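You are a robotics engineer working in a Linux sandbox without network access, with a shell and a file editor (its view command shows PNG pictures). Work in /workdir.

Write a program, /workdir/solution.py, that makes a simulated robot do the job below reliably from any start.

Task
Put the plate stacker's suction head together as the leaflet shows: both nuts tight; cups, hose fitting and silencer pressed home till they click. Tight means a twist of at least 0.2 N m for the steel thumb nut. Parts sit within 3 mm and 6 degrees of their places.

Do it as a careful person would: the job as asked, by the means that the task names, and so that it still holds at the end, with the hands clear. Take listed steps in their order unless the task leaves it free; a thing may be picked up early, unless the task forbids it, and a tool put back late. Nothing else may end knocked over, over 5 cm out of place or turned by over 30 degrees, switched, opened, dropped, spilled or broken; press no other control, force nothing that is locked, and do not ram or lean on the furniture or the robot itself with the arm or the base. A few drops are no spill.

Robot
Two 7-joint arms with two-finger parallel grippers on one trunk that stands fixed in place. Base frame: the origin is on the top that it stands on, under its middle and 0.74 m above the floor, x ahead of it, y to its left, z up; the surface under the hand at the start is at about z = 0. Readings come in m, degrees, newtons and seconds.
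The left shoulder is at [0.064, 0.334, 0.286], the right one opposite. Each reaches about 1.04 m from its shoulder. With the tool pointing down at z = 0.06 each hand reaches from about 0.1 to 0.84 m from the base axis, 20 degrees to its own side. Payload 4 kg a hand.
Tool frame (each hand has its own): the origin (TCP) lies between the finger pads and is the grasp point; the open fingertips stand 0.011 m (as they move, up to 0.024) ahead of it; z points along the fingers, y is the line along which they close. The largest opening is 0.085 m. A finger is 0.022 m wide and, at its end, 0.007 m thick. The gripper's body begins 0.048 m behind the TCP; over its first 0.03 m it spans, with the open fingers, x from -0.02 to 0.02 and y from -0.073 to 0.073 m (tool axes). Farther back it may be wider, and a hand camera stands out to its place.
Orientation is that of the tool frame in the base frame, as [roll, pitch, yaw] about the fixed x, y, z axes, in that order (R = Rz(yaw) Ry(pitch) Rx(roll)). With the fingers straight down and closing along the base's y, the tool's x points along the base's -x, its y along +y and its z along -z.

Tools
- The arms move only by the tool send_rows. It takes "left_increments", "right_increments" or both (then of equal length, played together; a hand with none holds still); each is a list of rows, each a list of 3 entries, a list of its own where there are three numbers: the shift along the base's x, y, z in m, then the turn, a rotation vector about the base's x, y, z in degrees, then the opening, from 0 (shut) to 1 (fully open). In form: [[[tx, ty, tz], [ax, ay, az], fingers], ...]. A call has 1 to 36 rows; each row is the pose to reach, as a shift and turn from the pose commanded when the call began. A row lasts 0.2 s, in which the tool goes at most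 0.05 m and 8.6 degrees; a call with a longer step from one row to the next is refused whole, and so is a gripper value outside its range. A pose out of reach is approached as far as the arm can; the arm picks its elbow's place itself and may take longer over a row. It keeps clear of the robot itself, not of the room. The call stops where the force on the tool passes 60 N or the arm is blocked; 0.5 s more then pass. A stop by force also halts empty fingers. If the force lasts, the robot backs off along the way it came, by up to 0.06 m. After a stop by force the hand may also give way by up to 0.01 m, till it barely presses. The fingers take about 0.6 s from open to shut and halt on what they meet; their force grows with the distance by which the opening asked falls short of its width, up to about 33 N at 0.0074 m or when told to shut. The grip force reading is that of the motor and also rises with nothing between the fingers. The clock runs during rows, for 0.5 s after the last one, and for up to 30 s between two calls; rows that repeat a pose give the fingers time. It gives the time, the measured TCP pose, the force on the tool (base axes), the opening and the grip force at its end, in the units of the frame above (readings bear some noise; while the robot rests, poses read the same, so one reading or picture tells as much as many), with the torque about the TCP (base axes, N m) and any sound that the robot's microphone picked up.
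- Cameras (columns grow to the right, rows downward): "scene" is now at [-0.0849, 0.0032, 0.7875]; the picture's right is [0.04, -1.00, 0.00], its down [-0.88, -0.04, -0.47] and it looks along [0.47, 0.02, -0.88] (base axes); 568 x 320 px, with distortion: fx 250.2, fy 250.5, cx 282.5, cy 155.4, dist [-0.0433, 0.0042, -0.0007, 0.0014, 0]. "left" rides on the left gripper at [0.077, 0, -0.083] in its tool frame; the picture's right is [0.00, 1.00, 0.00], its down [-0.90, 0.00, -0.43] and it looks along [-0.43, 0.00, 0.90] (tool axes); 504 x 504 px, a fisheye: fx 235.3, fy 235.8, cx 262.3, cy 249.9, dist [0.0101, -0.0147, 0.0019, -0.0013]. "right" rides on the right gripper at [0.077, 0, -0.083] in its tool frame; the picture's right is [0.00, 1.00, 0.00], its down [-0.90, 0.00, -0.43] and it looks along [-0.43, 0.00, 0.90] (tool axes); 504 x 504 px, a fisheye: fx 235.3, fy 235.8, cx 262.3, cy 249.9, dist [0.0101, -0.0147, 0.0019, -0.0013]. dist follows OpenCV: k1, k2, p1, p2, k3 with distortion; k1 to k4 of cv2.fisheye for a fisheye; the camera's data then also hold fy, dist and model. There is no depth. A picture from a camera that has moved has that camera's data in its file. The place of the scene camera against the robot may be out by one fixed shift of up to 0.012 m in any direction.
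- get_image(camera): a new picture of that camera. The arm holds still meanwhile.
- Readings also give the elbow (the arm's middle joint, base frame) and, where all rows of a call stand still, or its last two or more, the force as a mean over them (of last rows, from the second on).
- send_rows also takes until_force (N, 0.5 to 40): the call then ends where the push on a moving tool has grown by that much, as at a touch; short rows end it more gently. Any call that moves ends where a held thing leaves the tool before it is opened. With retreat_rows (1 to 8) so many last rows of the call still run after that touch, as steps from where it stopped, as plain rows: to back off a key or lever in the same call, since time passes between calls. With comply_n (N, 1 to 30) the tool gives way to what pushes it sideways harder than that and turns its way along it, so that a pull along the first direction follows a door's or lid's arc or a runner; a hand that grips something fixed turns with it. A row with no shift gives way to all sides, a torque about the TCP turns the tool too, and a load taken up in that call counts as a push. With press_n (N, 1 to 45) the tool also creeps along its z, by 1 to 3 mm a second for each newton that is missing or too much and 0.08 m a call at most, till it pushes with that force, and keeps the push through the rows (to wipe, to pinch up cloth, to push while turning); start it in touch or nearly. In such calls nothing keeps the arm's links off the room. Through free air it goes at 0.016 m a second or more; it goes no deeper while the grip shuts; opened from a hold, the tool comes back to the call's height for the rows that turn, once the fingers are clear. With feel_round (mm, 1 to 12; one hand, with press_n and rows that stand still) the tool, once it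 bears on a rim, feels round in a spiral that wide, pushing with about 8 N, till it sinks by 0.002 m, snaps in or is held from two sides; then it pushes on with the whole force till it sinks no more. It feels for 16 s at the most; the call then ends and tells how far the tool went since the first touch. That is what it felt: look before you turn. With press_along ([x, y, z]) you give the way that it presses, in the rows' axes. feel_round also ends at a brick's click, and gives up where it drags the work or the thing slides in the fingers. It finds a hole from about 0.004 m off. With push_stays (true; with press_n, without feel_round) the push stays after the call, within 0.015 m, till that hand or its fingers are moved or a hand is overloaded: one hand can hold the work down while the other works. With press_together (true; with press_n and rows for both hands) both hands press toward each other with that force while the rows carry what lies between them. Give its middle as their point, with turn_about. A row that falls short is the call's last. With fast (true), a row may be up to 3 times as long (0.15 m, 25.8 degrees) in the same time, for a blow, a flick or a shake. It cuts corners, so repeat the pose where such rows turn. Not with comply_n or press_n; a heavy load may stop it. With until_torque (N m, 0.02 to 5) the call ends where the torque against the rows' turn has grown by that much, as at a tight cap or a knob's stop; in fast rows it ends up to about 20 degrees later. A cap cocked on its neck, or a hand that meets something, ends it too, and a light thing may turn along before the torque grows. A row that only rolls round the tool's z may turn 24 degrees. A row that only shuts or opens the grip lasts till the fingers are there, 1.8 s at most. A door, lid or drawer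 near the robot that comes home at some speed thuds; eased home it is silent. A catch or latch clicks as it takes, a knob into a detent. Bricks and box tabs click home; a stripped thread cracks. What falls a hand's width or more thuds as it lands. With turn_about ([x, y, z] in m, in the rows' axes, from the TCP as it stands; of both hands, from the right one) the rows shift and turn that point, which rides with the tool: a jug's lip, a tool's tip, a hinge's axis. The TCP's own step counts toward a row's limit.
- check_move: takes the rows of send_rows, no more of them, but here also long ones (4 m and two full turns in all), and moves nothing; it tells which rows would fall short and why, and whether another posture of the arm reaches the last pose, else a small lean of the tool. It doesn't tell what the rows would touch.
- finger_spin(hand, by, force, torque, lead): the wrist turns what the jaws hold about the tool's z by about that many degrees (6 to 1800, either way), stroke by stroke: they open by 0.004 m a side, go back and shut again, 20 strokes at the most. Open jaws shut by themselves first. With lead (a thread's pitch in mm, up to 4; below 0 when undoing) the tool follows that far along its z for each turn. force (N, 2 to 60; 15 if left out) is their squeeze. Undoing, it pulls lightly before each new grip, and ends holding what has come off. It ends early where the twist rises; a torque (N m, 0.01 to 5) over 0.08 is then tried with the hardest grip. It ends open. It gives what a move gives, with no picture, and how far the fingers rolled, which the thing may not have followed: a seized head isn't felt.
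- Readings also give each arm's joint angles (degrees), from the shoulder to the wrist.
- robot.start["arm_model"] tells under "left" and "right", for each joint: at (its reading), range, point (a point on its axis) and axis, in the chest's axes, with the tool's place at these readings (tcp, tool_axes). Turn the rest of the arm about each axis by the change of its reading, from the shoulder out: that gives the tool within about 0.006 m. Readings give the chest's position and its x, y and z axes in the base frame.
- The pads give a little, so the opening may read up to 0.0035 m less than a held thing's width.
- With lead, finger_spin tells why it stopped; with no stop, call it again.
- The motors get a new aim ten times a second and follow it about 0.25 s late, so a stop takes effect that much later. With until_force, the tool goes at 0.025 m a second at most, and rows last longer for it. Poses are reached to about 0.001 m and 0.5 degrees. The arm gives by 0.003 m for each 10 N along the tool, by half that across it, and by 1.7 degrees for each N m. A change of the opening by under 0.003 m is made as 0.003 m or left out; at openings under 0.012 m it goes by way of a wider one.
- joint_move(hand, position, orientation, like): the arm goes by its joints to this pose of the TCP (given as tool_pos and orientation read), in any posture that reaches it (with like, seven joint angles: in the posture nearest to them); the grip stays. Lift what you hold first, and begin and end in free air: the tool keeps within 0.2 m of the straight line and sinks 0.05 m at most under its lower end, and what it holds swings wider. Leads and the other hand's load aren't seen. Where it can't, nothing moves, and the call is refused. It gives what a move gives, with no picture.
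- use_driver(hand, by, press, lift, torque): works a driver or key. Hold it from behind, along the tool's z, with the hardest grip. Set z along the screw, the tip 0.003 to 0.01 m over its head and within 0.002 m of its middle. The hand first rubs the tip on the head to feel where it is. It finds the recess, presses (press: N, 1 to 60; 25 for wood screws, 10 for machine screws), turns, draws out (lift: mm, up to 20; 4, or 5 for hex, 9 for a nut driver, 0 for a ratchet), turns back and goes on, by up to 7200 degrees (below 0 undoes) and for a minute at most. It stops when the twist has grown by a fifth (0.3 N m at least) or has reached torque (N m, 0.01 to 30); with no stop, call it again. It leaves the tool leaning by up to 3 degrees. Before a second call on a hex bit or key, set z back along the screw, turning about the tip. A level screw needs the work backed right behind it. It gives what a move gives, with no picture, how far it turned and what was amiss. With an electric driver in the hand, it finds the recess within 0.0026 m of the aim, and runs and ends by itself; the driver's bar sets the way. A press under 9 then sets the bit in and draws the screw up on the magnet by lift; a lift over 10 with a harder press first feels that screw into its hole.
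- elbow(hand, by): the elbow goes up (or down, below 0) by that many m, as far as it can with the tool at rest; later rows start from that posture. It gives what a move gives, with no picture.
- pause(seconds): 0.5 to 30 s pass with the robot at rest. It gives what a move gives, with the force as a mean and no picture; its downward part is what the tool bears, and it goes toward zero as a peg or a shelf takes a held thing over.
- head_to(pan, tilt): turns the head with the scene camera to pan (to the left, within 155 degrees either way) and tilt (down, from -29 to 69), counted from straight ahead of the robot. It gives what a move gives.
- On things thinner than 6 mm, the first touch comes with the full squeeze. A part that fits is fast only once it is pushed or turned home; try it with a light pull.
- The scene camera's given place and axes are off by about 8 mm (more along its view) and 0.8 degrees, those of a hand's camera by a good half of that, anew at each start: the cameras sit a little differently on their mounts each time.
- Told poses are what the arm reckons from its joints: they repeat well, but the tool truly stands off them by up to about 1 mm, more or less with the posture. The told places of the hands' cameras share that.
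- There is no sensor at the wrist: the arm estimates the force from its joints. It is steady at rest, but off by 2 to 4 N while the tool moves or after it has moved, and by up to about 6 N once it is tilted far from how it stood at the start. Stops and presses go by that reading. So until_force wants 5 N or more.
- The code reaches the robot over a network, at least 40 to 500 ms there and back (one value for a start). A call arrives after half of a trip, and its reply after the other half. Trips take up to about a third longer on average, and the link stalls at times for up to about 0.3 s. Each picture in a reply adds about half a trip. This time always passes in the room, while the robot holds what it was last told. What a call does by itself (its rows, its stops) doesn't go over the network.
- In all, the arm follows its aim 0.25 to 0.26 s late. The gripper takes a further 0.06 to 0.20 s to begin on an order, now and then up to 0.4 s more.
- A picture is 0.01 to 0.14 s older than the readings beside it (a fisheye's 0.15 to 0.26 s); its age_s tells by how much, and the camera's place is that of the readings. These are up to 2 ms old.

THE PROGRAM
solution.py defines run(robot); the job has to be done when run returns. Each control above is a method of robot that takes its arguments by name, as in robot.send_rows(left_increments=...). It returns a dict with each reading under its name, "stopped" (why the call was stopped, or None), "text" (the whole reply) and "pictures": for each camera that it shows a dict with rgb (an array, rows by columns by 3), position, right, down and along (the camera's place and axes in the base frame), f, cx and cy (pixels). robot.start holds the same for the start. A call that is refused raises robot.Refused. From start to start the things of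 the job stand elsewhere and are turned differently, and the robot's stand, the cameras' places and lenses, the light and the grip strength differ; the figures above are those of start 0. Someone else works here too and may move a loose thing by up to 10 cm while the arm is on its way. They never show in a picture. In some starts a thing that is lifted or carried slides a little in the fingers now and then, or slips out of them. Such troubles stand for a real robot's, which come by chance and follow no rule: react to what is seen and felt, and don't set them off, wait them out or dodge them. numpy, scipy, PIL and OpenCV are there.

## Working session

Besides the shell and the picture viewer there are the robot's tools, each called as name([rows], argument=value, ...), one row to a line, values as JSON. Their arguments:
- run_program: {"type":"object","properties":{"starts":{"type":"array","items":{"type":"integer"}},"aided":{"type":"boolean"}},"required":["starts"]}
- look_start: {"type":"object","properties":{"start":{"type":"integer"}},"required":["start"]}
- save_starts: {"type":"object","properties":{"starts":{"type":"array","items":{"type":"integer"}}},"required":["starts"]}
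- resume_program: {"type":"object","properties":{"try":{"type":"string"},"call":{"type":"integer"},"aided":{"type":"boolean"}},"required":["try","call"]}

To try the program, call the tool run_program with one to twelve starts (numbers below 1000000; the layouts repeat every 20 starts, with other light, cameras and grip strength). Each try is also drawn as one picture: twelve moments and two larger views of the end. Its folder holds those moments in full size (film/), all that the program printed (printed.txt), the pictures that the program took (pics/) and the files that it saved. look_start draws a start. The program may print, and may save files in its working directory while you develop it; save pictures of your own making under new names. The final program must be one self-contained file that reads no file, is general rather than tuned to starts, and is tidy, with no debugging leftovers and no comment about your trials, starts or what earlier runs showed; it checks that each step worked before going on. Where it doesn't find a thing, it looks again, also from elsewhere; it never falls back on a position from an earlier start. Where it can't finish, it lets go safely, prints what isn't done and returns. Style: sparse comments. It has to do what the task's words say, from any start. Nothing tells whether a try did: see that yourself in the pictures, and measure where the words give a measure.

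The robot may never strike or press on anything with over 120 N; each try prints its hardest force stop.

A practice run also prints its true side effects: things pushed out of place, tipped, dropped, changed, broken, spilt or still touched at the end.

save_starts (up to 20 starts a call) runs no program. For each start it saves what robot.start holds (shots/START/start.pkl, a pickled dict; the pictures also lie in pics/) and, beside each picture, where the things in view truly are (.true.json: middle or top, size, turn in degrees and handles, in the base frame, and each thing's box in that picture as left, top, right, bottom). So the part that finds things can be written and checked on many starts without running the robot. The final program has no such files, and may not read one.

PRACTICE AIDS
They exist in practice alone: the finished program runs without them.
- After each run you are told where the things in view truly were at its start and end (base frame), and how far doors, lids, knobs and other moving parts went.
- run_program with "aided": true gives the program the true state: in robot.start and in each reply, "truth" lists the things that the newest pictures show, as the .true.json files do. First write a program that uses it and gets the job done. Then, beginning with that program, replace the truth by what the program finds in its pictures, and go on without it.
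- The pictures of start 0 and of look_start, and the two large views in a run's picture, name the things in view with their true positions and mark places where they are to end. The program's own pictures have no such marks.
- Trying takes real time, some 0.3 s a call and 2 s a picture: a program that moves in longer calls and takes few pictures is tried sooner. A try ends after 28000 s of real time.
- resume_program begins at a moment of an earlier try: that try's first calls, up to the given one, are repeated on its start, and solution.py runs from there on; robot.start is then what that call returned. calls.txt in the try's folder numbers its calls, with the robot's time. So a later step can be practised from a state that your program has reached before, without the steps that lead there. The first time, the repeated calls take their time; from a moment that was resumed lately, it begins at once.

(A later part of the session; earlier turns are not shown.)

```bash
cd /workdir && cat src/g_cell.py src/h_planner.py
```

```text
# ---------------------------------------------------------------- moving about the station

SWIVELS = (0, 25, -25, 50, -50, 75, -75)


def stack(poses):
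    return np.array([pose.p for pose in poses]), np.array([pose.R for pose in poses])


def spread_out(points, p, R):
    return points @ R.transpose(0, 2, 1) + p[:, None]


def apart(point, places):
    return all(np.linalg.norm(point - place) > 0.015 for place in places)


def between(a, b, step, joints=7):
    return np.linspace(a, b, int(np.abs(b - a)[:joints].max() / step) + 2)


class Cell:
    """Both arms, what stands around them, and moves that keep clear of it."""

    def __init__(self, robot):
        self.robot = robot
        self.arms = [Arm(robot, 'left'), Arm(robot, 'right')]
        self.station = self.plate = None
        self.fixtures = POST + UNSEEN
        self.leaflet, self.shadow = [], []
        self.parts, self.views = [], []
        self.failed, self.cleared, self.viewpoints = [], [], []

    def other(self, arm):
        return self.arms[arm is self.arms[0]]

    def scenery(self, but=()):
        parts = [shape for part in self.parts if part not in but for shape in part.shapes()]
        return self.fixtures + self.leaflet + self.shadow + parts

    def obstacles(self, arm, but=()):
        rival = self.other(arm)
        return self.scenery(but) + [rival.column(), rival.upright()]

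    def loose(self, kind=None):
        return [part for part in self.parts if not part.fixed and kind in (None, part.kind)]

    def unlisted(self, kind, sure=False):
        """How many parts of the kind are not listed, or not listed as sure."""
        return STOCK[kind] - sum(part.kind is kind and (part.sure or not sure) for part in self.parts)

    def is_new(self, part):
        return apart(part.middle, self.cleared) and all(
            shape.distance(part.middle) > (0.3 * part.kind.size if other.kind is part.kind else 0.002)
            for other in self.parts for shape in other.shapes())

    def observe(self, view):
        """Brings the list of loose parts up to date with a new picture."""
        appraise(view, self.scenery(self.loose()))
        self.views = [view] + self.views[:19]
        for part in self.loose():
            gain = verdict(view, part)
            far = np.linalg.norm(part.middle - view.cam.p) / part.range
            if gain is not None and (gain < -1.2 if part.sure else gain < -0.3 or far < (1.1 if gain < 0.8 else 0.9)):
                self.parts.remove(part)
                if gain > -1.5:
                    self.recognise(unit(part.middle - view.cam.p), ALIKE[part.kind])
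        for ray, area, shares in blobs(view, self.loose()):
            self.recognise(ray, likely_kinds(area, shares))

    def recognise(self, ray, kinds):
        odds = {kind: 1 if self.unlisted(kind) > 0 else 0.5 for kind in kinds if self.unlisted(kind, sure=True) > 0}
        part = identify(self.views, ray, odds, self.scenery(self.loose()), self.loose())
        if part and (verdict(self.views[0], part) or 0) > 0.8 and self.is_new(part):
            self.parts.append(part)

    def limb_gap(self, arm, q, shapes):
        points = arm.chain.forward(q)[0]
        return clearance(shapes + [BEHIND_POST], *limb_spheres(points), enough=0.06)

    def postures(self, arm, poses, rises, near=None):
        """For each pose the best joint angles at the last of the rises above it, and their cost."""
        chain, (p, R) = arm.chain, stack(poses)
        q, good = chain.postures(p, R, SWIVELS)
        n = q.shape[1]
        q, good, p, R = q.reshape(-1, 7), good.ravel(), np.repeat(p, n, 0), np.repeat(R, n, 0)
        good &= q[:, 0] * arm.outward > np.radians(-80)
        cost = np.where(good, 0.5 * np.abs(q[:, 2]) + 0.15 * np.abs(q[:, 4]) + 0.3 * (q[:, 5] < 0), np.inf)
        shapes = self.fixtures + self.leaflet + [self.other(arm).column(), self.other(arm).upright()]
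        for rise in (0, *rises):
            i = np.flatnonzero(np.isfinite(cost) & (chain.margins(q).min(1) > 0))
            if not len(i):
                return q[::n], np.full(len(poses), np.inf)
            q[i], reached = chain.track(q[i], p[i] + rise * EZ, R[i])
            margin, gap = chain.margins(q[i]), self.limb_gap(arm, q[i], shapes)
            penalty = (np.maximum(1 - margin / (25, 15, 25, 10, 25, 15, 25), 0) ** 2).sum(1) + (0.06 - gap) * 10
            good = reached & (margin > (6, 6, 6, 1.5, 6, 4, 6)).all(1) & (gap > 0.01)
            cost, before = np.full(len(q), np.inf), cost
            cost[i] = np.where(good, before[i] + penalty / (1 + len(rises)), np.inf)
        cost += 0.12 * np.abs(q - (arm.q if near is None else near)).max(1)
        best = cost.reshape(-1, n).argmin(1) + n * np.arange(len(poses))
        return q[best], cost[best]

    def gaps(self, arm, q):
        """How far the arm and its load stay from all else in each of the postures."""
        points, _, R = arm.chain.forward(q)
        shapes = self.scenery() + self.other(arm).shapes()
        local, radii = arm.spheres()
        hand = clearance(shapes + [arm.column()], spread_out(local, points[:, -1], R), radii)
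        return np.minimum(hand, self.limb_gap(arm, q, shapes))

    def detours(self, arm, q):
        """Postures around q through which a way may lead: higher up, tucked in and swung aside."""
        chain, rises = arm.chain, np.array([0.05, 0.12, 0.22])[:, None]
        pose = chain.pose(q)
        higher = chain.track(np.tile(q, (3, 1)), pose.p + rises * EZ, np.tile(pose.R, (3, 1, 1)), 6)[0]
        tucked = np.r_[q[0], np.radians([-5, 0, 95, 0, 90]), q[6]]
        swung = [p + np.radians([pan, 0, 0, 0, 0, 0, 0]) for p in (*higher, tucked) for pan in (0, 20, -20, 50, -50)]
        swung = np.clip(swung, chain.low + 0.04, chain.high - 0.04)
        return swung[self.gaps(arm, swung) > 0.012]

    def waypoints(self, arm, goal):
        """The shortest clear way to a posture, in pieces that the robot will not bend much."""
        nodes = np.vstack([arm.q, goal, self.detours(arm, arm.q), self.detours(arm, goal)])
        lengths = np.linalg.norm((nodes[:, None] - nodes) * (1, 1, 1, 1, 0.5, 0.5, 0.3), axis=-1) + 0.2
        needs = np.minimum(self.gaps(arm, nodes) - 0.002, 0.02)

        @functools.cache
        def clear(i, k):
            return self.gaps(arm, between(nodes[i], nodes[k], 0.04)).min() >= min(needs[i], max(needs[k], 0))

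        while True:
            before, way = dijkstra(lengths, indices=0, return_predecessors=True)[1], [1]
            if before[1] < 0:
                raise Trouble(f'there is no clear way for the {arm.side} arm')
            while way[0]:
                way.insert(0, before[way[0]])
            blocked = next((leg for leg in zip(way, way[1:]) if not clear(*leg)), None)
            if not blocked:
                return [q for i, k in zip(way, way[1:]) for q in between(nodes[i], nodes[k], 1.1, 6)[1:]]
            lengths[blocked] = np.inf

    def travel(self, arm, goal):
        """Goes by the joints to a posture in free air, after the other arm has made way."""
        if not self.other(arm).parked:
            self.park(self.other(arm))
        self.follow(arm, goal)

    def follow(self, arm, goal):
        """Where the robot refuses a joint move, a piece of the same way is gone in rows."""
        for _ in range(10):
            try:
                for q in self.waypoints(arm, goal):
                    if arm.swing(q)['stopped']:
                        raise Trouble(arm.reply['stopped'])
                return
            except Refusal:
                far = np.abs(q - arm.q).max()
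                if arm.line(arm.chain.pose(arm.q + (q - arm.q) * min(1, 0.3 / far)), 0.015)['stopped']:
                    raise Trouble(arm.reply['stopped']) from None
                if far < 0.3 and np.allclose(q, goal):
                    return
        raise Trouble(f'the {arm.side} arm does not get there')

    def park(self, arm):
        self.follow(arm, np.r_[np.radians([85 * arm.outward, 0, 0, 100, 0, 80]), np.clip(arm.q[6], -2.6, 2.6)])
        arm.parked = True

    def look(self, arm):
        """A picture from the arm's camera at rest."""
        picture = self.robot.get_image(camera=arm.side)['pictures'][arm.side]
        own = [s.placed(arm.pose) for s in sum(gripper_shapes(arm.width), [])]
        body = own + [arm.column()] + self.other(arm).shapes()
        return View(picture, arm.pose * arm.mount, arm.pose, arm.width, body)

    def vantage(self, arm, point, distance, avoid, slant):
        """A posture from which the camera sees the point at that slant, and not from the places to avoid."""
        poses, costs = [], []
        for yaw, tilt, aside in itertools.product(range(0, 360, 30), (-25, -10, 5, 20), (0.0, 0.35)):
            R = attitude(yaw, tilt)
            ray = R @ turn(aside * EY) @ arm.mount.axis
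            poses.append(Pose(point - distance * ray - R @ arm.mount.p, R))
            same = sum(max(0.0, 1 - angle(ray, point - place) / (30 + slant)) for place in avoid)
            costs.append(((angle(ray, -EZ) - slant) / (40 - slant / 2)) ** 2 + 0.3 * aside + abs(tilt) / 150 + 2 * same)
        p, R = stack(poses)
        shapes = self.obstacles(arm) + [arm.column()]
        local, radii = arm.spheres(0.085)
        free = clearance(shapes, spread_out(local, p, R), radii) > 0.02
        back = unit(p + R @ arm.mount.p - point)
        blocked = sum(np.any([s.hit(point + 0.02 * d + 0.012 * EZ, back) < distance for s in self.fixtures + shapes[-6:]], 0)
                      for d in (EX, -EX, EY, -EY))
        q, cost = self.postures(arm, poses, ())
        cost = np.where(free, cost + costs + 0.4 * blocked, np.inf)
        return q[cost.argmin()], cost.min()

    def look_at(self, point, distance, avoid=(), slant=0):
        options = [(*self.vantage(arm, point, distance, avoid, slant), arm) for arm in self.arms if not arm.held]
        for q, cost, arm in sorted(options, key=lambda option: option[1] + 0.5 * option[2].parked):
            if np.isfinite(cost):
                with contextlib.suppress(Trouble):
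                    self.travel(arm, q)
                    if arm.width < 0.08:
                        arm.set_width(0.085)
                    return self.look(arm)
        return None

    def find_station(self):
        """Finds the blue fixture plate roughly with the scene camera."""
        self.park(self.arms[1])
        self.park(self.arms[0])
        for pan in (None, 0, 35, -35):
            if pan is not None:
                self.robot.head_to(pan=pan, tilt=62)
            picture = self.robot.get_image(camera='scene')['pictures']['scene']
            pose = rough_station(View(picture, camera_pose(picture)))
            if pose:
                return self.set_station(pose)
        raise Trouble('the fixture was not found')

    def set_station(self, pose):
        self.station = pose
        self.fixtures = POST + [s.placed(pose) for s in FIXTURES]
        self.leaflet = leaflet_shapes(pose * Pose((0.24, 0, 0)), spare=0.04)

    def calibrate(self, arm, first):
        """Measures from turned views of the bar how the camera sits on the hand, and where the bar is for this arm."""
        views = []
        side = np.sign(arm.chain.foot[1])
        for yaw, y, z, tilt in ((0, 0.0, 0.13, 0), (90, 0.0, 0.15, 0), (180, 0.0, 0.13, 0), (150, 0.02, 0.17, -15)):
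            poses = [self.station * Pose((0, y * side + dy, z), attitude(yaw * s, tilt))
                     for s in (1, -1) for dy in (0, -0.05 * side)]
            q, cost = self.postures(arm, poses, ())
            if np.isfinite(cost.min()):
                self.travel(arm, q[(cost + (0, 0.5, 0, 0.5)).argmin()])
                arm.set_width(0.085)
                views.append(self.look(arm))
        if len(views) < 3:
            raise Trouble('the bar is out of reach')
        mount, bar, share = fit_mount(views, arm.mount, self.station)
        if share < 0.6:
            raise Trouble('the bar does not show as expected')
        arm.mount = mount
        if first:
            self.set_station(Pose(bar.p * (1, 1, 0), bar.R))
        arm.bias = arm.bias + self.station.p - bar.p
        for view in views:
            view.cam = view.tool.shifted(self.station.p - bar.p) * mount
        return views

    def locate_leaflet(self, views):
        """Till the leaflet's stand is found, the arms keep out of all the room behind the fixture."""
        for y in (0.15, -0.15, 0.0):
            leaflet = find_leaflet([appraise(view, self.fixtures) for view in views], self.station)
            if leaflet:
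                self.leaflet = leaflet_shapes(leaflet)
                return
            views = views + list(filter(None, [self.look_at(self.station((0.15, y, 0)), 0.3)]))

    def survey(self):
        """Measures the station and lists the parts. Those that belong in a rack are confirmed before they are taken."""
        self.find_station()
        views = [view for arm in self.arms for view in self.calibrate(arm, arm is self.arms[0])]
        self.locate_leaflet(views)
        self.parts = [Part(STEM, self.station * Pose(place), True) for place in STEM_RACK]
        self.plate = Part(PLATE, self.station * PLATE_REST, True)
        self.plate.fixed = True
        self.parts.append(self.plate)
        self.shadow = [PLATE_SHADOW.placed(self.station)]
        for view in views:
            self.observe(view)

    def examine(self, suspect):
        """Looks at a doubtful part from three sides and lists anew what is truly there."""
        views, place = [], suspect.middle
        for slant in (0, 45, 45):
            view = self.look_at(place, 0.2, self.viewpoints[-5:] if slant else (), slant)
            if view:
                views.append(appraise(view, self.scenery(self.loose()), keen=True))
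                self.viewpoints.append(view.cam.p)
        self.views, self.parts = views + self.views, [part for part in self.parts if part is not suspect]
        kinds = [kind for kind in ALIKE[suspect.kind] if self.unlisted(kind) > 0] or [suspect.kind]
        part = views and scrutinise(views, suspect, kinds, self.scenery(self.loose()), self.loose())
        if not part:
            self.cleared.append(place)
            return None
        part.sure = True
        self.parts.append(part)
        return part

    def scan(self, kind, point, distance, avoid=()):
        """Looks around the point for a missing part, and examines whatever might be one."""
        view = self.look_at(point, distance, avoid)
        if not view:
            return None
        racked = [Part(STEM, self.station * Pose(place), True) for place in STEM_RACK if kind is STEM]
        self.parts += [part for part in racked if self.is_new(part) and shows_at(view, part, self.scenery())]
        self.observe(view)
        fixtures, others = self.scenery(self.loose()), self.loose()
        for ray, area, shares in list(blobs(appraise(view, fixtures, keen=True), others)):
            if kind in likely_kinds(area, shares) and self.unlisted(kind) > 0:
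                for suspect in rests_along(view, ray, [kind], fixtures, {view: covered(view, others)})[:1]:
                    if self.is_new(suspect) and ((verdict(view, suspect) or 0) > 0.5 or sharpness(view, suspect) > 0.55):
                        self.examine(suspect)
        for other in self.loose():
            doubtful = other.kind is not kind and not other.sure and (self.failed or self.unlisted(other.kind) < 0)
            if doubtful and other.kind in ALIKE[kind] and self.unlisted(kind) > 0 and watching([view], other.middle):
                self.examine(other)
        return view

    def failures(self, part):
        return sum(np.linalg.norm((pose.p - part.middle)[:2]) < 0.05 for pose in self.failed)

    def candidates(self, kind, near):
        """The parts of a kind. When those listed run out, the table is searched twice over, from near outward."""
        spots = self.station([(x, y, 0) for x in (-0.3, -0.14, 0.0, 0.15, 0.3) for y in np.linspace(-0.5, 0.5, 6)])
        spots = sorted([near * (1, 1, 0), *spots], key=lambda spot: np.linalg.norm(spot - near))
        places, offered = collections.defaultdict(list), []
        for distance, (i, spot) in itertools.product((0.27, 0.22), enumerate(spots)):
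            while fresh := [part for part in self.loose(kind) if apart(part.middle, offered)]:
                part = min(fresh, key=lambda part: self.failures(part) // 2 + np.linalg.norm(part.middle - self.station.p))
                offered.append(part.middle)
                yield part
            if self.unlisted(kind, sure=True) < 1:
                return
            view = self.scan(kind, spot, distance, places[i])
            places[i] += [view.cam.p] if view else []
        self.cleared = []


# ---------------------------------------------------------------- choosing how to take a part and set it down

HOVER = 0.05


class Stance:
    """One way to have the tool at a part: the part's pose, the tool's, the opening, and the posture above it."""

    def __init__(self, part, tool, opening, cost):
        self.part, self.tool, self.opening, self.cost, self.q = part, tool, opening, cost, None


class Plan:
    """Its aim is to seat the part, to stage it on the table or to drag it; onward is the cost of what remains."""

    def __init__(self, aim, arm, grasp, pick, place):
        self.aim, self.arm, self.grasp, self.pick, self.place, self.onward = aim, arm, grasp, pick, place, 20.0
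        self.cost = grasp.cost + pick.cost + place.cost + 0.4 * arm.parked


def rolled(kind, pose):
    """The poses that a part's symmetry makes equal; on a lying part some have their y axis level."""
    if kind is not PLATE:
        y = unit(np.cross(EZ, pose.axis)) if abs(pose.axis[2]) < 0.97 else unit(np.cross(pose.axis, EX))
        pose = Pose(pose.p, np.column_stack([np.cross(y, pose.axis), y, pose.axis]))
    return [pose * Pose(R=about_z(roll)) for roll in kind.rolls]


def verticals(poses):
    return np.array([np.r_[pose.R[2], pose.p[2]] for pose in poses]).reshape(-1, 4)


def leanings(ups, grasp):
    """The cost of the hand's lean for each of the part's verticals; inf where it leans too far or meets the table."""
    _, y, z = (ups[:, :3] @ grasp.tool.R).T
    low = (ups[:, :3] @ grasp.corners.T).min(1) + ups[:, 3]
    return np.where((z < -0.45) & (np.abs(y) < 0.3) & (low > 0.0009), 1.5 * (1 + z) + 4 * np.abs(y), np.inf)


def free_stances(grasp, poses, shapes, margins=(0.0,), shift=None):
    """Those of the part's poses at which the hand, open by a margin, can come down from above and go on by shift."""
    leans = leanings(verticals(poses), grasp)
    pairs, best = [(poses[i], poses[i] * grasp.tool) for i in np.flatnonzero(np.isfinite(leans))], {}
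    way = [rise * EZ for rise in (0, 0.006, 0.016, 0.03, HOVER)]
    way += [] if shift is None else [*np.linspace(0.2 * shift, shift, 5), shift + 0.02 * EZ, shift + HOVER * EZ]
    for rank, margin in enumerate(margins if pairs else ()):
        opening = min(0.085, grasp.width + 2 * margin)
        local, radii = gripper_spheres(opening)
        p, R = stack([tool for _, tool in pairs])
        points = spread_out(local, p, R)
        raised = [s for s in shapes if s.skin != TABLE]
        gaps = np.array([clearance(raised, points + offset, radii + 0.003 * (radii > 0.01), 0.012) for offset in way])
        for i in np.flatnonzero((gaps.min(0) > 0.0009) & ((points[..., 2] - radii).min(1) > 0.0007)):
            cost = 1.5 * (1 - min(gaps[1:, i].min() / 0.007, 1)) ** 2 + 0.4 * rank + leans[np.isfinite(leans)][i]
            if i not in best or cost < best[i].cost:
                best[i] = Stance(*pairs[i], opening, cost)
    return list(best.values())


def best_stance(cell, arm, stances, rise, near=None):
    if not stances:
        return None
    p, R = stack([s.tool for s in stances])
    local, radii = gripper_spheres(stances[0].opening)
    points = spread_out(local[radii > 0], p, R)
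    columns = [a.column() for a in cell.arms] + [cell.other(arm).upright()]
    gaps = np.minimum(*(clearance(columns, points + up * EZ, radii[radii > 0]) for up in (0, rise)))
    q, cost = cell.postures(arm, [s.tool for s in stances], (rise / 2, rise), near)
    cost = np.where(gaps > 0.004, cost + [s.cost for s in stances] + 30 * (0.03 - gaps), np.inf)
    for failed in cell.failed:
        cost += 1.5 * (np.linalg.norm(p - failed.p, axis=1) < 0.03) * ((R * failed.R).sum((1, 2)) > 2.7)
    i = cost.argmin()
    if not np.isfinite(cost[i]):
        return None
    chosen = Stance(stances[i].part, stances[i].tool, stances[i].opening, cost[i])
    chosen.q = q[i]
    return chosen


def best_hand(cell, stances):
    options = [(arm, stance) for arm in cell.arms for stance in [best_stance(cell, arm, stances, HOVER)] if stance]
    return min(options, key=lambda option: option[1].cost + option[0].parked, default=(None, None))


def free_spots(cell, part, toward):
    """Places on the table with room around them, the handiest first and well apart from each other."""
    room = part.kind.size + 0.06
    spots = cell.station(grid(0.45, 0.025))
    shapes = [s for s in cell.scenery([part]) if s.skin != TABLE] + [arm.column() for arm in cell.arms]
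    gaps = clearance(shapes, spots[:, None] + 0.008 * EZ, enough=room)
    reach = np.array([np.abs(np.linalg.norm((spots - arm.chain.foot)[:, :2], axis=1) - 0.45) for arm in cell.arms])
    cost = 8 * (room - gaps) + np.maximum(reach - 0.12, 0).sum(0) + 0.5 * np.linalg.norm(spots - toward, axis=1)
    cost[(gaps < room - 0.04) | (TABLE_TOP.distance(cell.station.local(spots) - 0.05 * EZ) > -0.049)] = np.inf
    while np.isfinite(cost.min()):
        spot = spots[cost.argmin()]
        cost[np.linalg.norm(spots - spot, axis=1) < 0.1] = np.inf
        yield spot


class Planner:
    """Ways to bring one part somewhere with one hand, from where it is or from any of the given poses."""

    def __init__(self, cell, part, poses=None):
        self.cell, self.part, self.kind, self.shapes = cell, part, part.kind, cell.scenery([part])
        self.starts = [start for pose in poses or [part.grounded] for start in rolled(part.kind, pose)]
        self.picks = functools.cache(self.picks)

    def picks(self, grasp):
        stances = free_stances(grasp, self.starts, self.shapes, (0.007, 0.004, 0.002))
        return [(arm, pick) for arm in self.cell.arms for pick in [best_stance(self.cell, arm, stances, HOVER)] if pick]

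    def plan(self, aim, choices, goals, rise=HOVER):
        """The cheapest way to one of the goals, coming down from rise above it, with a few of each list of grasps."""
        ends, least, plans = [pose for goal in goals for pose in rolled(self.kind, goal)], {}, []
        sides = verticals(self.starts), verticals(ends)
        for grasps in choices:
            costs = ((g, g.cost + sum(leanings(ups, g).min(initial=np.inf) for ups in sides)) for g in grasps)
            least.update(itertools.islice((entry for entry in costs if np.isfinite(entry[1])), 0, 5, 2))
        for grasp in sorted(least, key=least.get):
            if len(plans) > 9 or any(plan.cost < least[grasp] + 0.8 for plan in plans):
                break
            poses = [pose.shifted(grasp.short * EZ) for pose in ends]
            places = free_stances(grasp, poses, self.shapes, (0.003,)) if self.picks(grasp) else []
            for arm, pick in self.picks(grasp) if places else ():
                place = best_stance(self.cell, arm, places, rise, pick.q)
                plans += [Plan(aim, arm, grasp, pick, place)] if place else []
        return min(plans, key=lambda plan: plan.cost, default=None)

    def seating(self, seat):
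        return self.plan('seat', self.kind.seating_grasps(), [self.cell.station * seat.pose], seat.rise)

    def setting_down(self, goals):
        return self.plan('stage', self.kind.staging_grasps(), goals)

    def staging(self, seat):
        """A plan that sets the part down on the table where and how it is best seated from, or else best turned from."""
        spots = list(itertools.islice(free_spots(self.cell, self.part, self.cell.station(seat.pose.p)), 7))
        plans, (upright, lying) = [], self.kind.steady_rests()
        topples = self.part.pose.axis[2] < -0.7 and self.kind is not NUT
        let_go = [self.kind.tipped(rest) for rest in lying] if topples else lying
        for rests, goals in ((upright, upright), (lying, let_go)):
            anyhow = self.setting_down([goal.shifted(spot) for goal in goals for spot in spots[:3]])
            for spot in spots if anyhow else ():
                there = Planner(self.cell, self.part, [rest.shifted(spot) for rest in rests])
                onward = there.seating(seat)
                if not onward and rests is lying:
                    onward = there.setting_down([rest.shifted(spot) for rest in upright])
                if not onward:
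                    continue
                i = np.argmax([rest.axis @ onward.pick.part.axis for rest in rests])
                plan = self.setting_down([goals[i].shifted(spot)])
                if plan:
                    plan.onward = onward.cost + 4 * (onward.aim == 'stage')
                    plans.append(plan)
                    if plan.onward < 4 or len(plans) > 2:
                        return min(plans, key=lambda plan: plan.onward + 0.5 * plan.cost)
        if not anyhow and self.part.pose.axis[2] < -0.95:
            anyhow = self.setting_down([self.kind.resting(frame_of(-EZ)).shifted(spot) for spot in spots[:2]])
        return min(plans, key=lambda plan: plan.onward + 0.5 * plan.cost, default=anyhow)

    def ways_out(self):
        """Level shifts that keep the part off everything, first those that leave it the most room."""
        points = self.part.surface(0.005)
        shapes = [s for s in self.shapes if top_of(s) > points[:, 2].min() + 0.003]
        shapes += [arm.column() for arm in self.cell.arms]
        shifts = np.array([far * about_z(yaw) @ EX for far in (0.02, 0.04, 0.065) for yaw in range(0, 360, 15)])
        gaps = np.array([clearance(shapes, points + share * shifts[:, None], enough=0.05) for share in np.linspace(0, 1, 9)])
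        ends = self.cell.station.local(self.part.middle + shifts) * (1, 1, 0) - 0.04 * EZ
        free = (gaps.min(0) > min(gaps[0, 0], 0) - 0.001) & (TABLE_TOP.distance(ends) < -0.039)
        return [shifts[i] for i in np.argsort(0.1 * np.linalg.norm(shifts, axis=1) - gaps[-1]) if free[i]]

    def dragging(self):
        """A plan that draws the part into the open with the shut fingertips on its top."""
        body, heights = self.part.shapes(), np.arange(0.003, self.kind.length, 0.005)
        above = self.part.pose(heights[:, None] * EZ) * (1, 1, 0) + EZ
        tops = {tuple(np.round(p - (min(s.hit(p, -EZ) for s in body) - 0.0012) * EZ, 4)) for p in above}
        poses = [Pose(top, about_z(yaw)) for top in tops for yaw in range(0, 360, 15)]
        for shift, tilt in itertools.product(self.ways_out()[:12], (0, 25, -25, 45)):
            grasp = Grasp(tool_at(attitude(0, tilt), 0.0, 0.0, -11 * np.sign(tilt), 0), 0.0)
            stances = free_stances(grasp, [s.part for s in free_stances(grasp, poses, body)], self.shapes, shift=shift)
            for stance in stances:
                stance.cost += 30 * np.linalg.norm(stance.part.p - self.part.middle)
            arm, pick = best_hand(self.cell, stances)
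            if pick:
                place = Stance(self.part.pose.shifted(shift), pick.tool.shifted(shift), 0.0, 0.0)
                return Plan('drag', arm, grasp, pick, place)
        return None

    def best(self, seat):
        direct = self.seating(seat)
        staged = None if direct and direct.cost < 5.5 and not self.part.askew else self.staging(seat)
        if direct and not (staged and (self.part.askew or staged.onward + 1.2 < direct.cost)):
            return direct
        return staged or self.dragging()
```

```bash
cd /workdir && cat src/i_steps.py
```

```text
# ---------------------------------------------------------------- the steps of the leaflet

class Seat:
    """Where a part goes, in the station's frame.

    Its foot passes the height rim, comes to rest at stop when it is lowered, and is at home at foot.
    """

    def __init__(self, kind, place, rim, foot, stop=None):
        self.kind, self.home = kind, Pose((*place, foot), about_z(90))
        self.pose = Pose((*place, stop or foot), about_z(90))
        self.depth = rim - self.pose.p[2]
        self.rise = self.depth + 0.03


SEATS = [
    Seat(FILTER, (0, 0), BAR_TOP, 0.028),
    *[Seat(BUSH, place, BAR_TOP, 0.029) for place in BORES],
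    *[Seat(STEM, place, 0.061, 0.035) for place in BORES],
    Seat(PLATE, (0, 0), 0.1, PLATE_SEAT),
    *[Seat(NUT, place, STUD_TOP, PLATE_TOP, 0.08) for place in STUDS],
    *[Seat(CUP, place, 0.1, 0.091) for place in BORES],
    Seat(FITTING, AIR_IN, BAR_TOP, 0.0395),
    Seat(SILENCER, EXHAUST, BAR_TOP, 0.0395),
]
CLICKING = (CUP, FITTING, SILENCER)
PITCH = 1.25
TWIST, LEAST_TWIST = 0.45, 0.35
PLAY = 0.0035
TRIES = 20
PROBES = sorted(((1.4 * (a + b % 2 / 2) * MM, 1.2 * b * MM) for a in range(-4, 5) for b in range(-2, 3)),
                key=lambda probe: np.hypot(probe[0] / 2, probe[1]))[1:25]


class Job(Cell):
    """Takes the parts to their seats one by one, and sorts out what goes wrong on the way."""

    def __init__(self, robot):
        super().__init__(robot)
        self.taken_at, self.attempt, self.doubt = None, Pose(), False

    def begin(self):
        for _ in range(3):
            try:
                return self.survey()
            except Trouble as trouble:
                print(f'survey: {trouble}')
                self.recover()
        raise Trouble('the station could not be measured')

    def fit(self, seat):
        near, self.failed, self.cleared, self.doubt = self.station(seat.pose.p), [], [], False
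        if seat.kind is PLATE:
            self.plate.fixed, self.shadow = False, []
        for _ in range(TRIES):
            try:
                plan = self.approach(seat, near)
                near = plan.place.part.p
                if plan.aim == 'drag':
                    self.drag(plan)
                    continue
                self.grip(plan, seat.kind)
                if plan.aim == 'seat':
                    return self.insert(plan, seat)
                self.set_down(plan.arm, plan.place)
                self.doubt = False
            except Trouble as trouble:
                print(f'{seat.kind.name}: {trouble}')
                self.failed.append(self.attempt)
                near = next((arm.pose.p for arm in self.arms if not arm.parked), near)
                self.recover()
                if self.dropped_in(seat, near):
                    return None
        raise Trouble(f'the {seat.kind.name} could not be fitted')

    def recover(self):
        """Lifts the hand clear and puts back what it still holds."""
        self.views = []
        for arm in self.arms:
            with contextlib.suppress(Trouble):
                if not arm.parked:
                    arm.rise(0.04)
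                if arm.held:
                    self.set_down(arm, self.taken_at)
            with contextlib.suppress(Trouble):
                if arm.held:
                    arm.descend(arm.goal.shifted(-arm.goal.p[2] * EZ), 6)
                    self.release(arm, arm.width + 0.008 + 2 * arm.held.kind.give)

    def dropped_in(self, seat, near):
        """Looks over the place of a mishap; where the part is in its seat all the same, it is finished there."""
        part = Part(seat.kind, self.station * seat.home, True)
        view = np.linalg.norm((near - part.middle)[:2]) < 0.06 and self.look_at(part.pose.p, 0.22)
        for z in np.arange(0, seat.pose.p[2] - seat.home.p[2] + 0.001, 0.0035) if view else ():
            if shows_at(view, Part(seat.kind, part.pose.shifted(z * EZ)), self.scenery(self.loose())):
                self.parts = [p for p in self.parts if p.fixed or np.linalg.norm((p.middle - part.middle)[:2]) > 0.012]
                try:
                    if seat.kind is NUT:
                        self.retighten(part, z)
                    self.push_home(part)
                    return True
                except Trouble as trouble:
                    print(f'{seat.kind.name}: {trouble}')
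                    self.recover()
                    break
        self.scan(seat.kind, near * (1, 1, 0), 0.25)
        return False

    def choose(self, seat, near):
        """A part for the seat and a plan for it. One that does not stand as it should is examined first."""
        self.attempt = Pose()
        for part in self.candidates(seat.kind, near):
            self.attempt = Pose(part.middle)
            plan = (part.sure or part.upright and not self.failed) and Planner(self, part).best(seat)
            if not plan and not part.racked:
                part = self.examine(part)
                plan = part and part.kind is seat.kind and Planner(self, part).best(seat)
            if plan:
                return plan, part
        raise Trouble('none was found that can be taken')

    def measured(self, kind, place):
        part = min(self.loose(kind), key=lambda part: np.linalg.norm(part.middle - place), default=None)
        if not part or np.linalg.norm(part.middle - place) > 0.025:
            raise Trouble('it is not where it was seen')
        if measure(self.views, part, [other for other in self.loose() if other is not part], self.scenery([part])) < 0.25:
            self.parts.remove(part)
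            raise Trouble('it does not show from close by')
        part.askew |= self.doubt
        return part

    def hover(self, arm, stance):
        self.attempt = stance.tool
        if not arm.held and arm.width > stance.opening + 0.003:
            arm.set_width(stance.opening)
        self.travel(arm, stance.q)
        if not arm.held and arm.width < stance.opening - 0.001:
            arm.set_width(stance.opening)

    def approach(self, seat, near):
        """Goes over a part, measures it from close by and plans anew."""
        plan, part = self.choose(seat, near)
        for _ in range(3):
            arm = plan.arm
            self.hover(arm, plan.pick)
            self.observe(self.look(arm))
            part = self.measured(seat.kind, part.middle)
            plan = Planner(self, part).best(seat)
            if not plan:
                self.parts.remove(part)
                raise Trouble('there is no way to take it')
            if plan.arm is arm and np.abs(plan.pick.q - arm.q).max() < 0.6:
                break
        self.hover(plan.arm, plan.pick)
        self.parts.remove(part)
        return plan

    def drag(self, plan):
        arm, start, end = plan.arm, plan.pick.tool, plan.place.tool
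        arm.line(start.shifted(0.03 * EZ), 0.012)
        if abs(arm.descend(start.shifted(-0.007 * EZ)) - 0.005) > 0.004:
            raise Trouble('the fingertips did not meet its top')
        end = Pose(np.r_[end.p[:2], arm.pose.p[2] - 0.0015], end.R)
        arm.line(end.shifted((start.p - end.p) * (1, 1, 0)))
        arm.line(end, 0.004, until_force=25)
        arm.rise(HOVER)
        self.views = []

    def grip(self, plan, kind):
        arm, stance, grasp = plan.arm, plan.pick, plan.grasp
        arm.line(stance.tool.shifted(0.03 * EZ), 0.012)
        if arm.descend(stance.tool, 10) > 0.002:
            raise Trouble('the fingers met something on the way down')
        arm.line(stance.tool, hold=1)
        arm.set_width(0)
        if not 0.75 * grasp.width - 0.002 - kind.give < arm.width < grasp.width + 0.003:
            arm.set_width(stance.opening)
            raise Trouble('the fingers did not close on it')
        arm.held, self.taken_at = Part(kind, grasp.tool.inv()), stance
        arm.rise(HOVER)

    def release(self, arm, opening):
        arm.held = None
        arm.set_width(opening)
        arm.rise(HOVER)

    def set_down(self, arm, stance):
        part = Part(arm.held.kind, stance.tool * arm.held.pose)
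        part.sure = arm.held.sure or part.kind is STEM and part.upright
        self.hover(arm, stance)
        arm.line(stance.tool.shifted(0.03 * EZ), 0.012)
        arm.descend(stance.tool.shifted(-0.002 * EZ), 6)
        self.release(arm, stance.opening)
        self.parts.append(part)
        self.views = []

    def insert(self, plan, seat):
        arm, kind, short = plan.arm, seat.kind, plan.grasp.short
        self.hover(arm, plan.place)
        view = self.look(arm)
        view.robot += [shape.placed(arm.pose) for shape in arm.held.shapes()]
        tool = plan.place.tool.shifted(bar_offset(view, self.station, self.scenery()))
        arm.snapped = False
        left = self.lower(arm, tool, seat.depth - short)
        for force in (12, 18, 24, 30) if kind in CLICKING and not short else ():
            if not arm.snapped:
                arm.press(force)
        if kind is NUT:
            self.tighten(arm)
        self.release(arm, plan.place.opening)
        part = Part(kind, self.station * seat.home, True)
        seen = shows_at(self.look(arm), part, self.scenery())
        if seen and (arm.snapped if kind in CLICKING else left < PLAY):
            part.fixed = True
            self.parts.append(part)
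        else:
            self.push_home(part, arm.snapped)

    def lower(self, arm, tool, depth):
        """Lowers the held part, trying a little aside where it bears early. Returns what is left of the way."""
        kind, across = arm.held.kind, unit(tool.R[:, 1] * (1, 1, 0))
        beyond = 0.0055 if kind is NUT else 0.002
        spot = centre = tool.shifted(-beyond * EZ)
        arm.line(tool.shifted((depth + 0.012) * EZ), 0.01, hold=1)
        left, lowest, probes = arm.descend(spot) - beyond, depth, PROBES
        while left > PLAY and not arm.snapped and (kind is PLATE or depth - left < 0.008):
            if left < lowest - 0.004:
                centre, lowest, probes = spot, left, PROBES
            arm.rise(0.003 if probes else depth)
            if not probes:
                self.doubt = True
                raise Trouble('it did not go in')
            (a, b), *probes = probes
            spot = centre.shifted(a * np.cross(across, EZ) + b * across)
            arm.line(Pose(np.r_[spot.p[:2], arm.goal.p[2]], tool.R), hold=1)
            left = arm.descend(spot, step=0.0015) - beyond
        if left < -PLAY:
            arm.rise(depth + 0.01)
            arm.held = Part(kind, arm.held.pose * Pose(kind.length * EZ, DOWN), True)
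            raise Trouble('it is upside down and finds no thread')
        return 0.0 if arm.snapped else left

    def tighten(self, arm):
        """Spins the nut down till the twist has risen twice running; a grip that skids is asked for a little less."""
        place, rises, twist = arm.pose.p - 0.001 * EZ, 0, TWIST
        arm.held = None
        for _ in range(12):
            reply = arm.call('finger_spin', None, hand=arm.side, by=720, lead=PITCH, torque=twist)
            rises, rolled_by = rises + 1 if 'twist' in str(reply['stopped']) else 0, abs(reply['fingers rolled'])
            arm.set_width(NUT.width + 0.012)
            if rises == 2:
                return
            if not rises and rolled_by < 700:
                twist = max(twist - 0.05, LEAST_TWIST)
            place[2] = max(PLATE_TOP + 0.0055 + fingertip(NUT.width), place[2] - rolled_by / 360 * PITCH * MM)
            arm.line(Pose(place, turn(np.cross(arm.pose.axis, -EZ)) @ arm.pose.R), 0.004)
        raise Trouble('it does not get tight')

    def retighten(self, part, height):
        """Tries a nut on its stud with a light pull and tightens it; one that comes up is listed as loose."""
        arm, stance = self.over(part, Grasp(tool_at(attitude(), 0.006, NUT.width, 0, 0), NUT.width), 0.006)
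        if arm.descend(stance.tool) > 0.002:
            raise Trouble('the fingers met something on the way down')
        arm.set_width(0)
        holds = arm.line(stance.tool.shifted(0.007 * EZ), 0.001, until_force=10)['stopped']
        arm.descend(stance.tool)
        if not holds:
            self.release(arm, stance.opening)
            part.pose, self.doubt = part.pose.shifted(height * EZ), True
            self.parts.append(part)
            raise Trouble('it is not on the thread')
        self.tighten(arm)
        arm.rise(HOVER)

    def over(self, part, grasp, margin):
        """Brings a hand close over a part in its seat."""
        arm, stance = best_hand(self, free_stances(grasp, rolled(part.kind, part.pose), self.scenery(), (margin,)))
        if not stance:
            raise Trouble('its top is out of reach')
        self.hover(arm, stance)
        arm.line(stance.tool.shifted(0.03 * EZ), 0.012)
        return arm, stance

    def push_home(self, part, clicked=False):
        """Presses on the top of a part in its seat with the shut fingers, and feels whether it is at its height."""
        arm, stance = self.over(part, Grasp(tool_at(attitude(), part.kind.length, 0.0, 0, 0), 0.0), 0.0)
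        arm.snapped = clicked or part.kind not in CLICKING
        height = arm.descend(stance.tool.shifted(-0.006 * EZ)) - 0.006
        for force in (14, 22, 30, 38):
            if -PLAY < height and (not arm.snapped or height > 0.002 and force < 20):
                arm.press(force)
                height = arm.pose.p[2] - stance.tool.p[2]
        arm.rise(HOVER + max(0.0, -height))
        if height < -PLAY:
            raise Trouble('it is not in its seat')
        self.parts.append(part)
        if height > 0.0025 or not arm.snapped and height > 0.0008:
            part.pose = part.pose.shifted(height * EZ)
            raise Trouble('it does not go home')
        part.fixed = True


def run(robot):
    job, left = Job(robot), list(SEATS)
    try:
        job.begin()
        while left:
            job.fit(left[0])
            left.pop(0)
    except Exception as trouble:
        print(f'Stopped: {trouble}.')
        job.recover()
    for arm in job.arms:
        with contextlib.suppress(Trouble):
            job.park(arm)
    print('Not done: ' + ', '.join(seat.kind.name for seat in left) + '.' if left else 'The suction head is assembled.')
```

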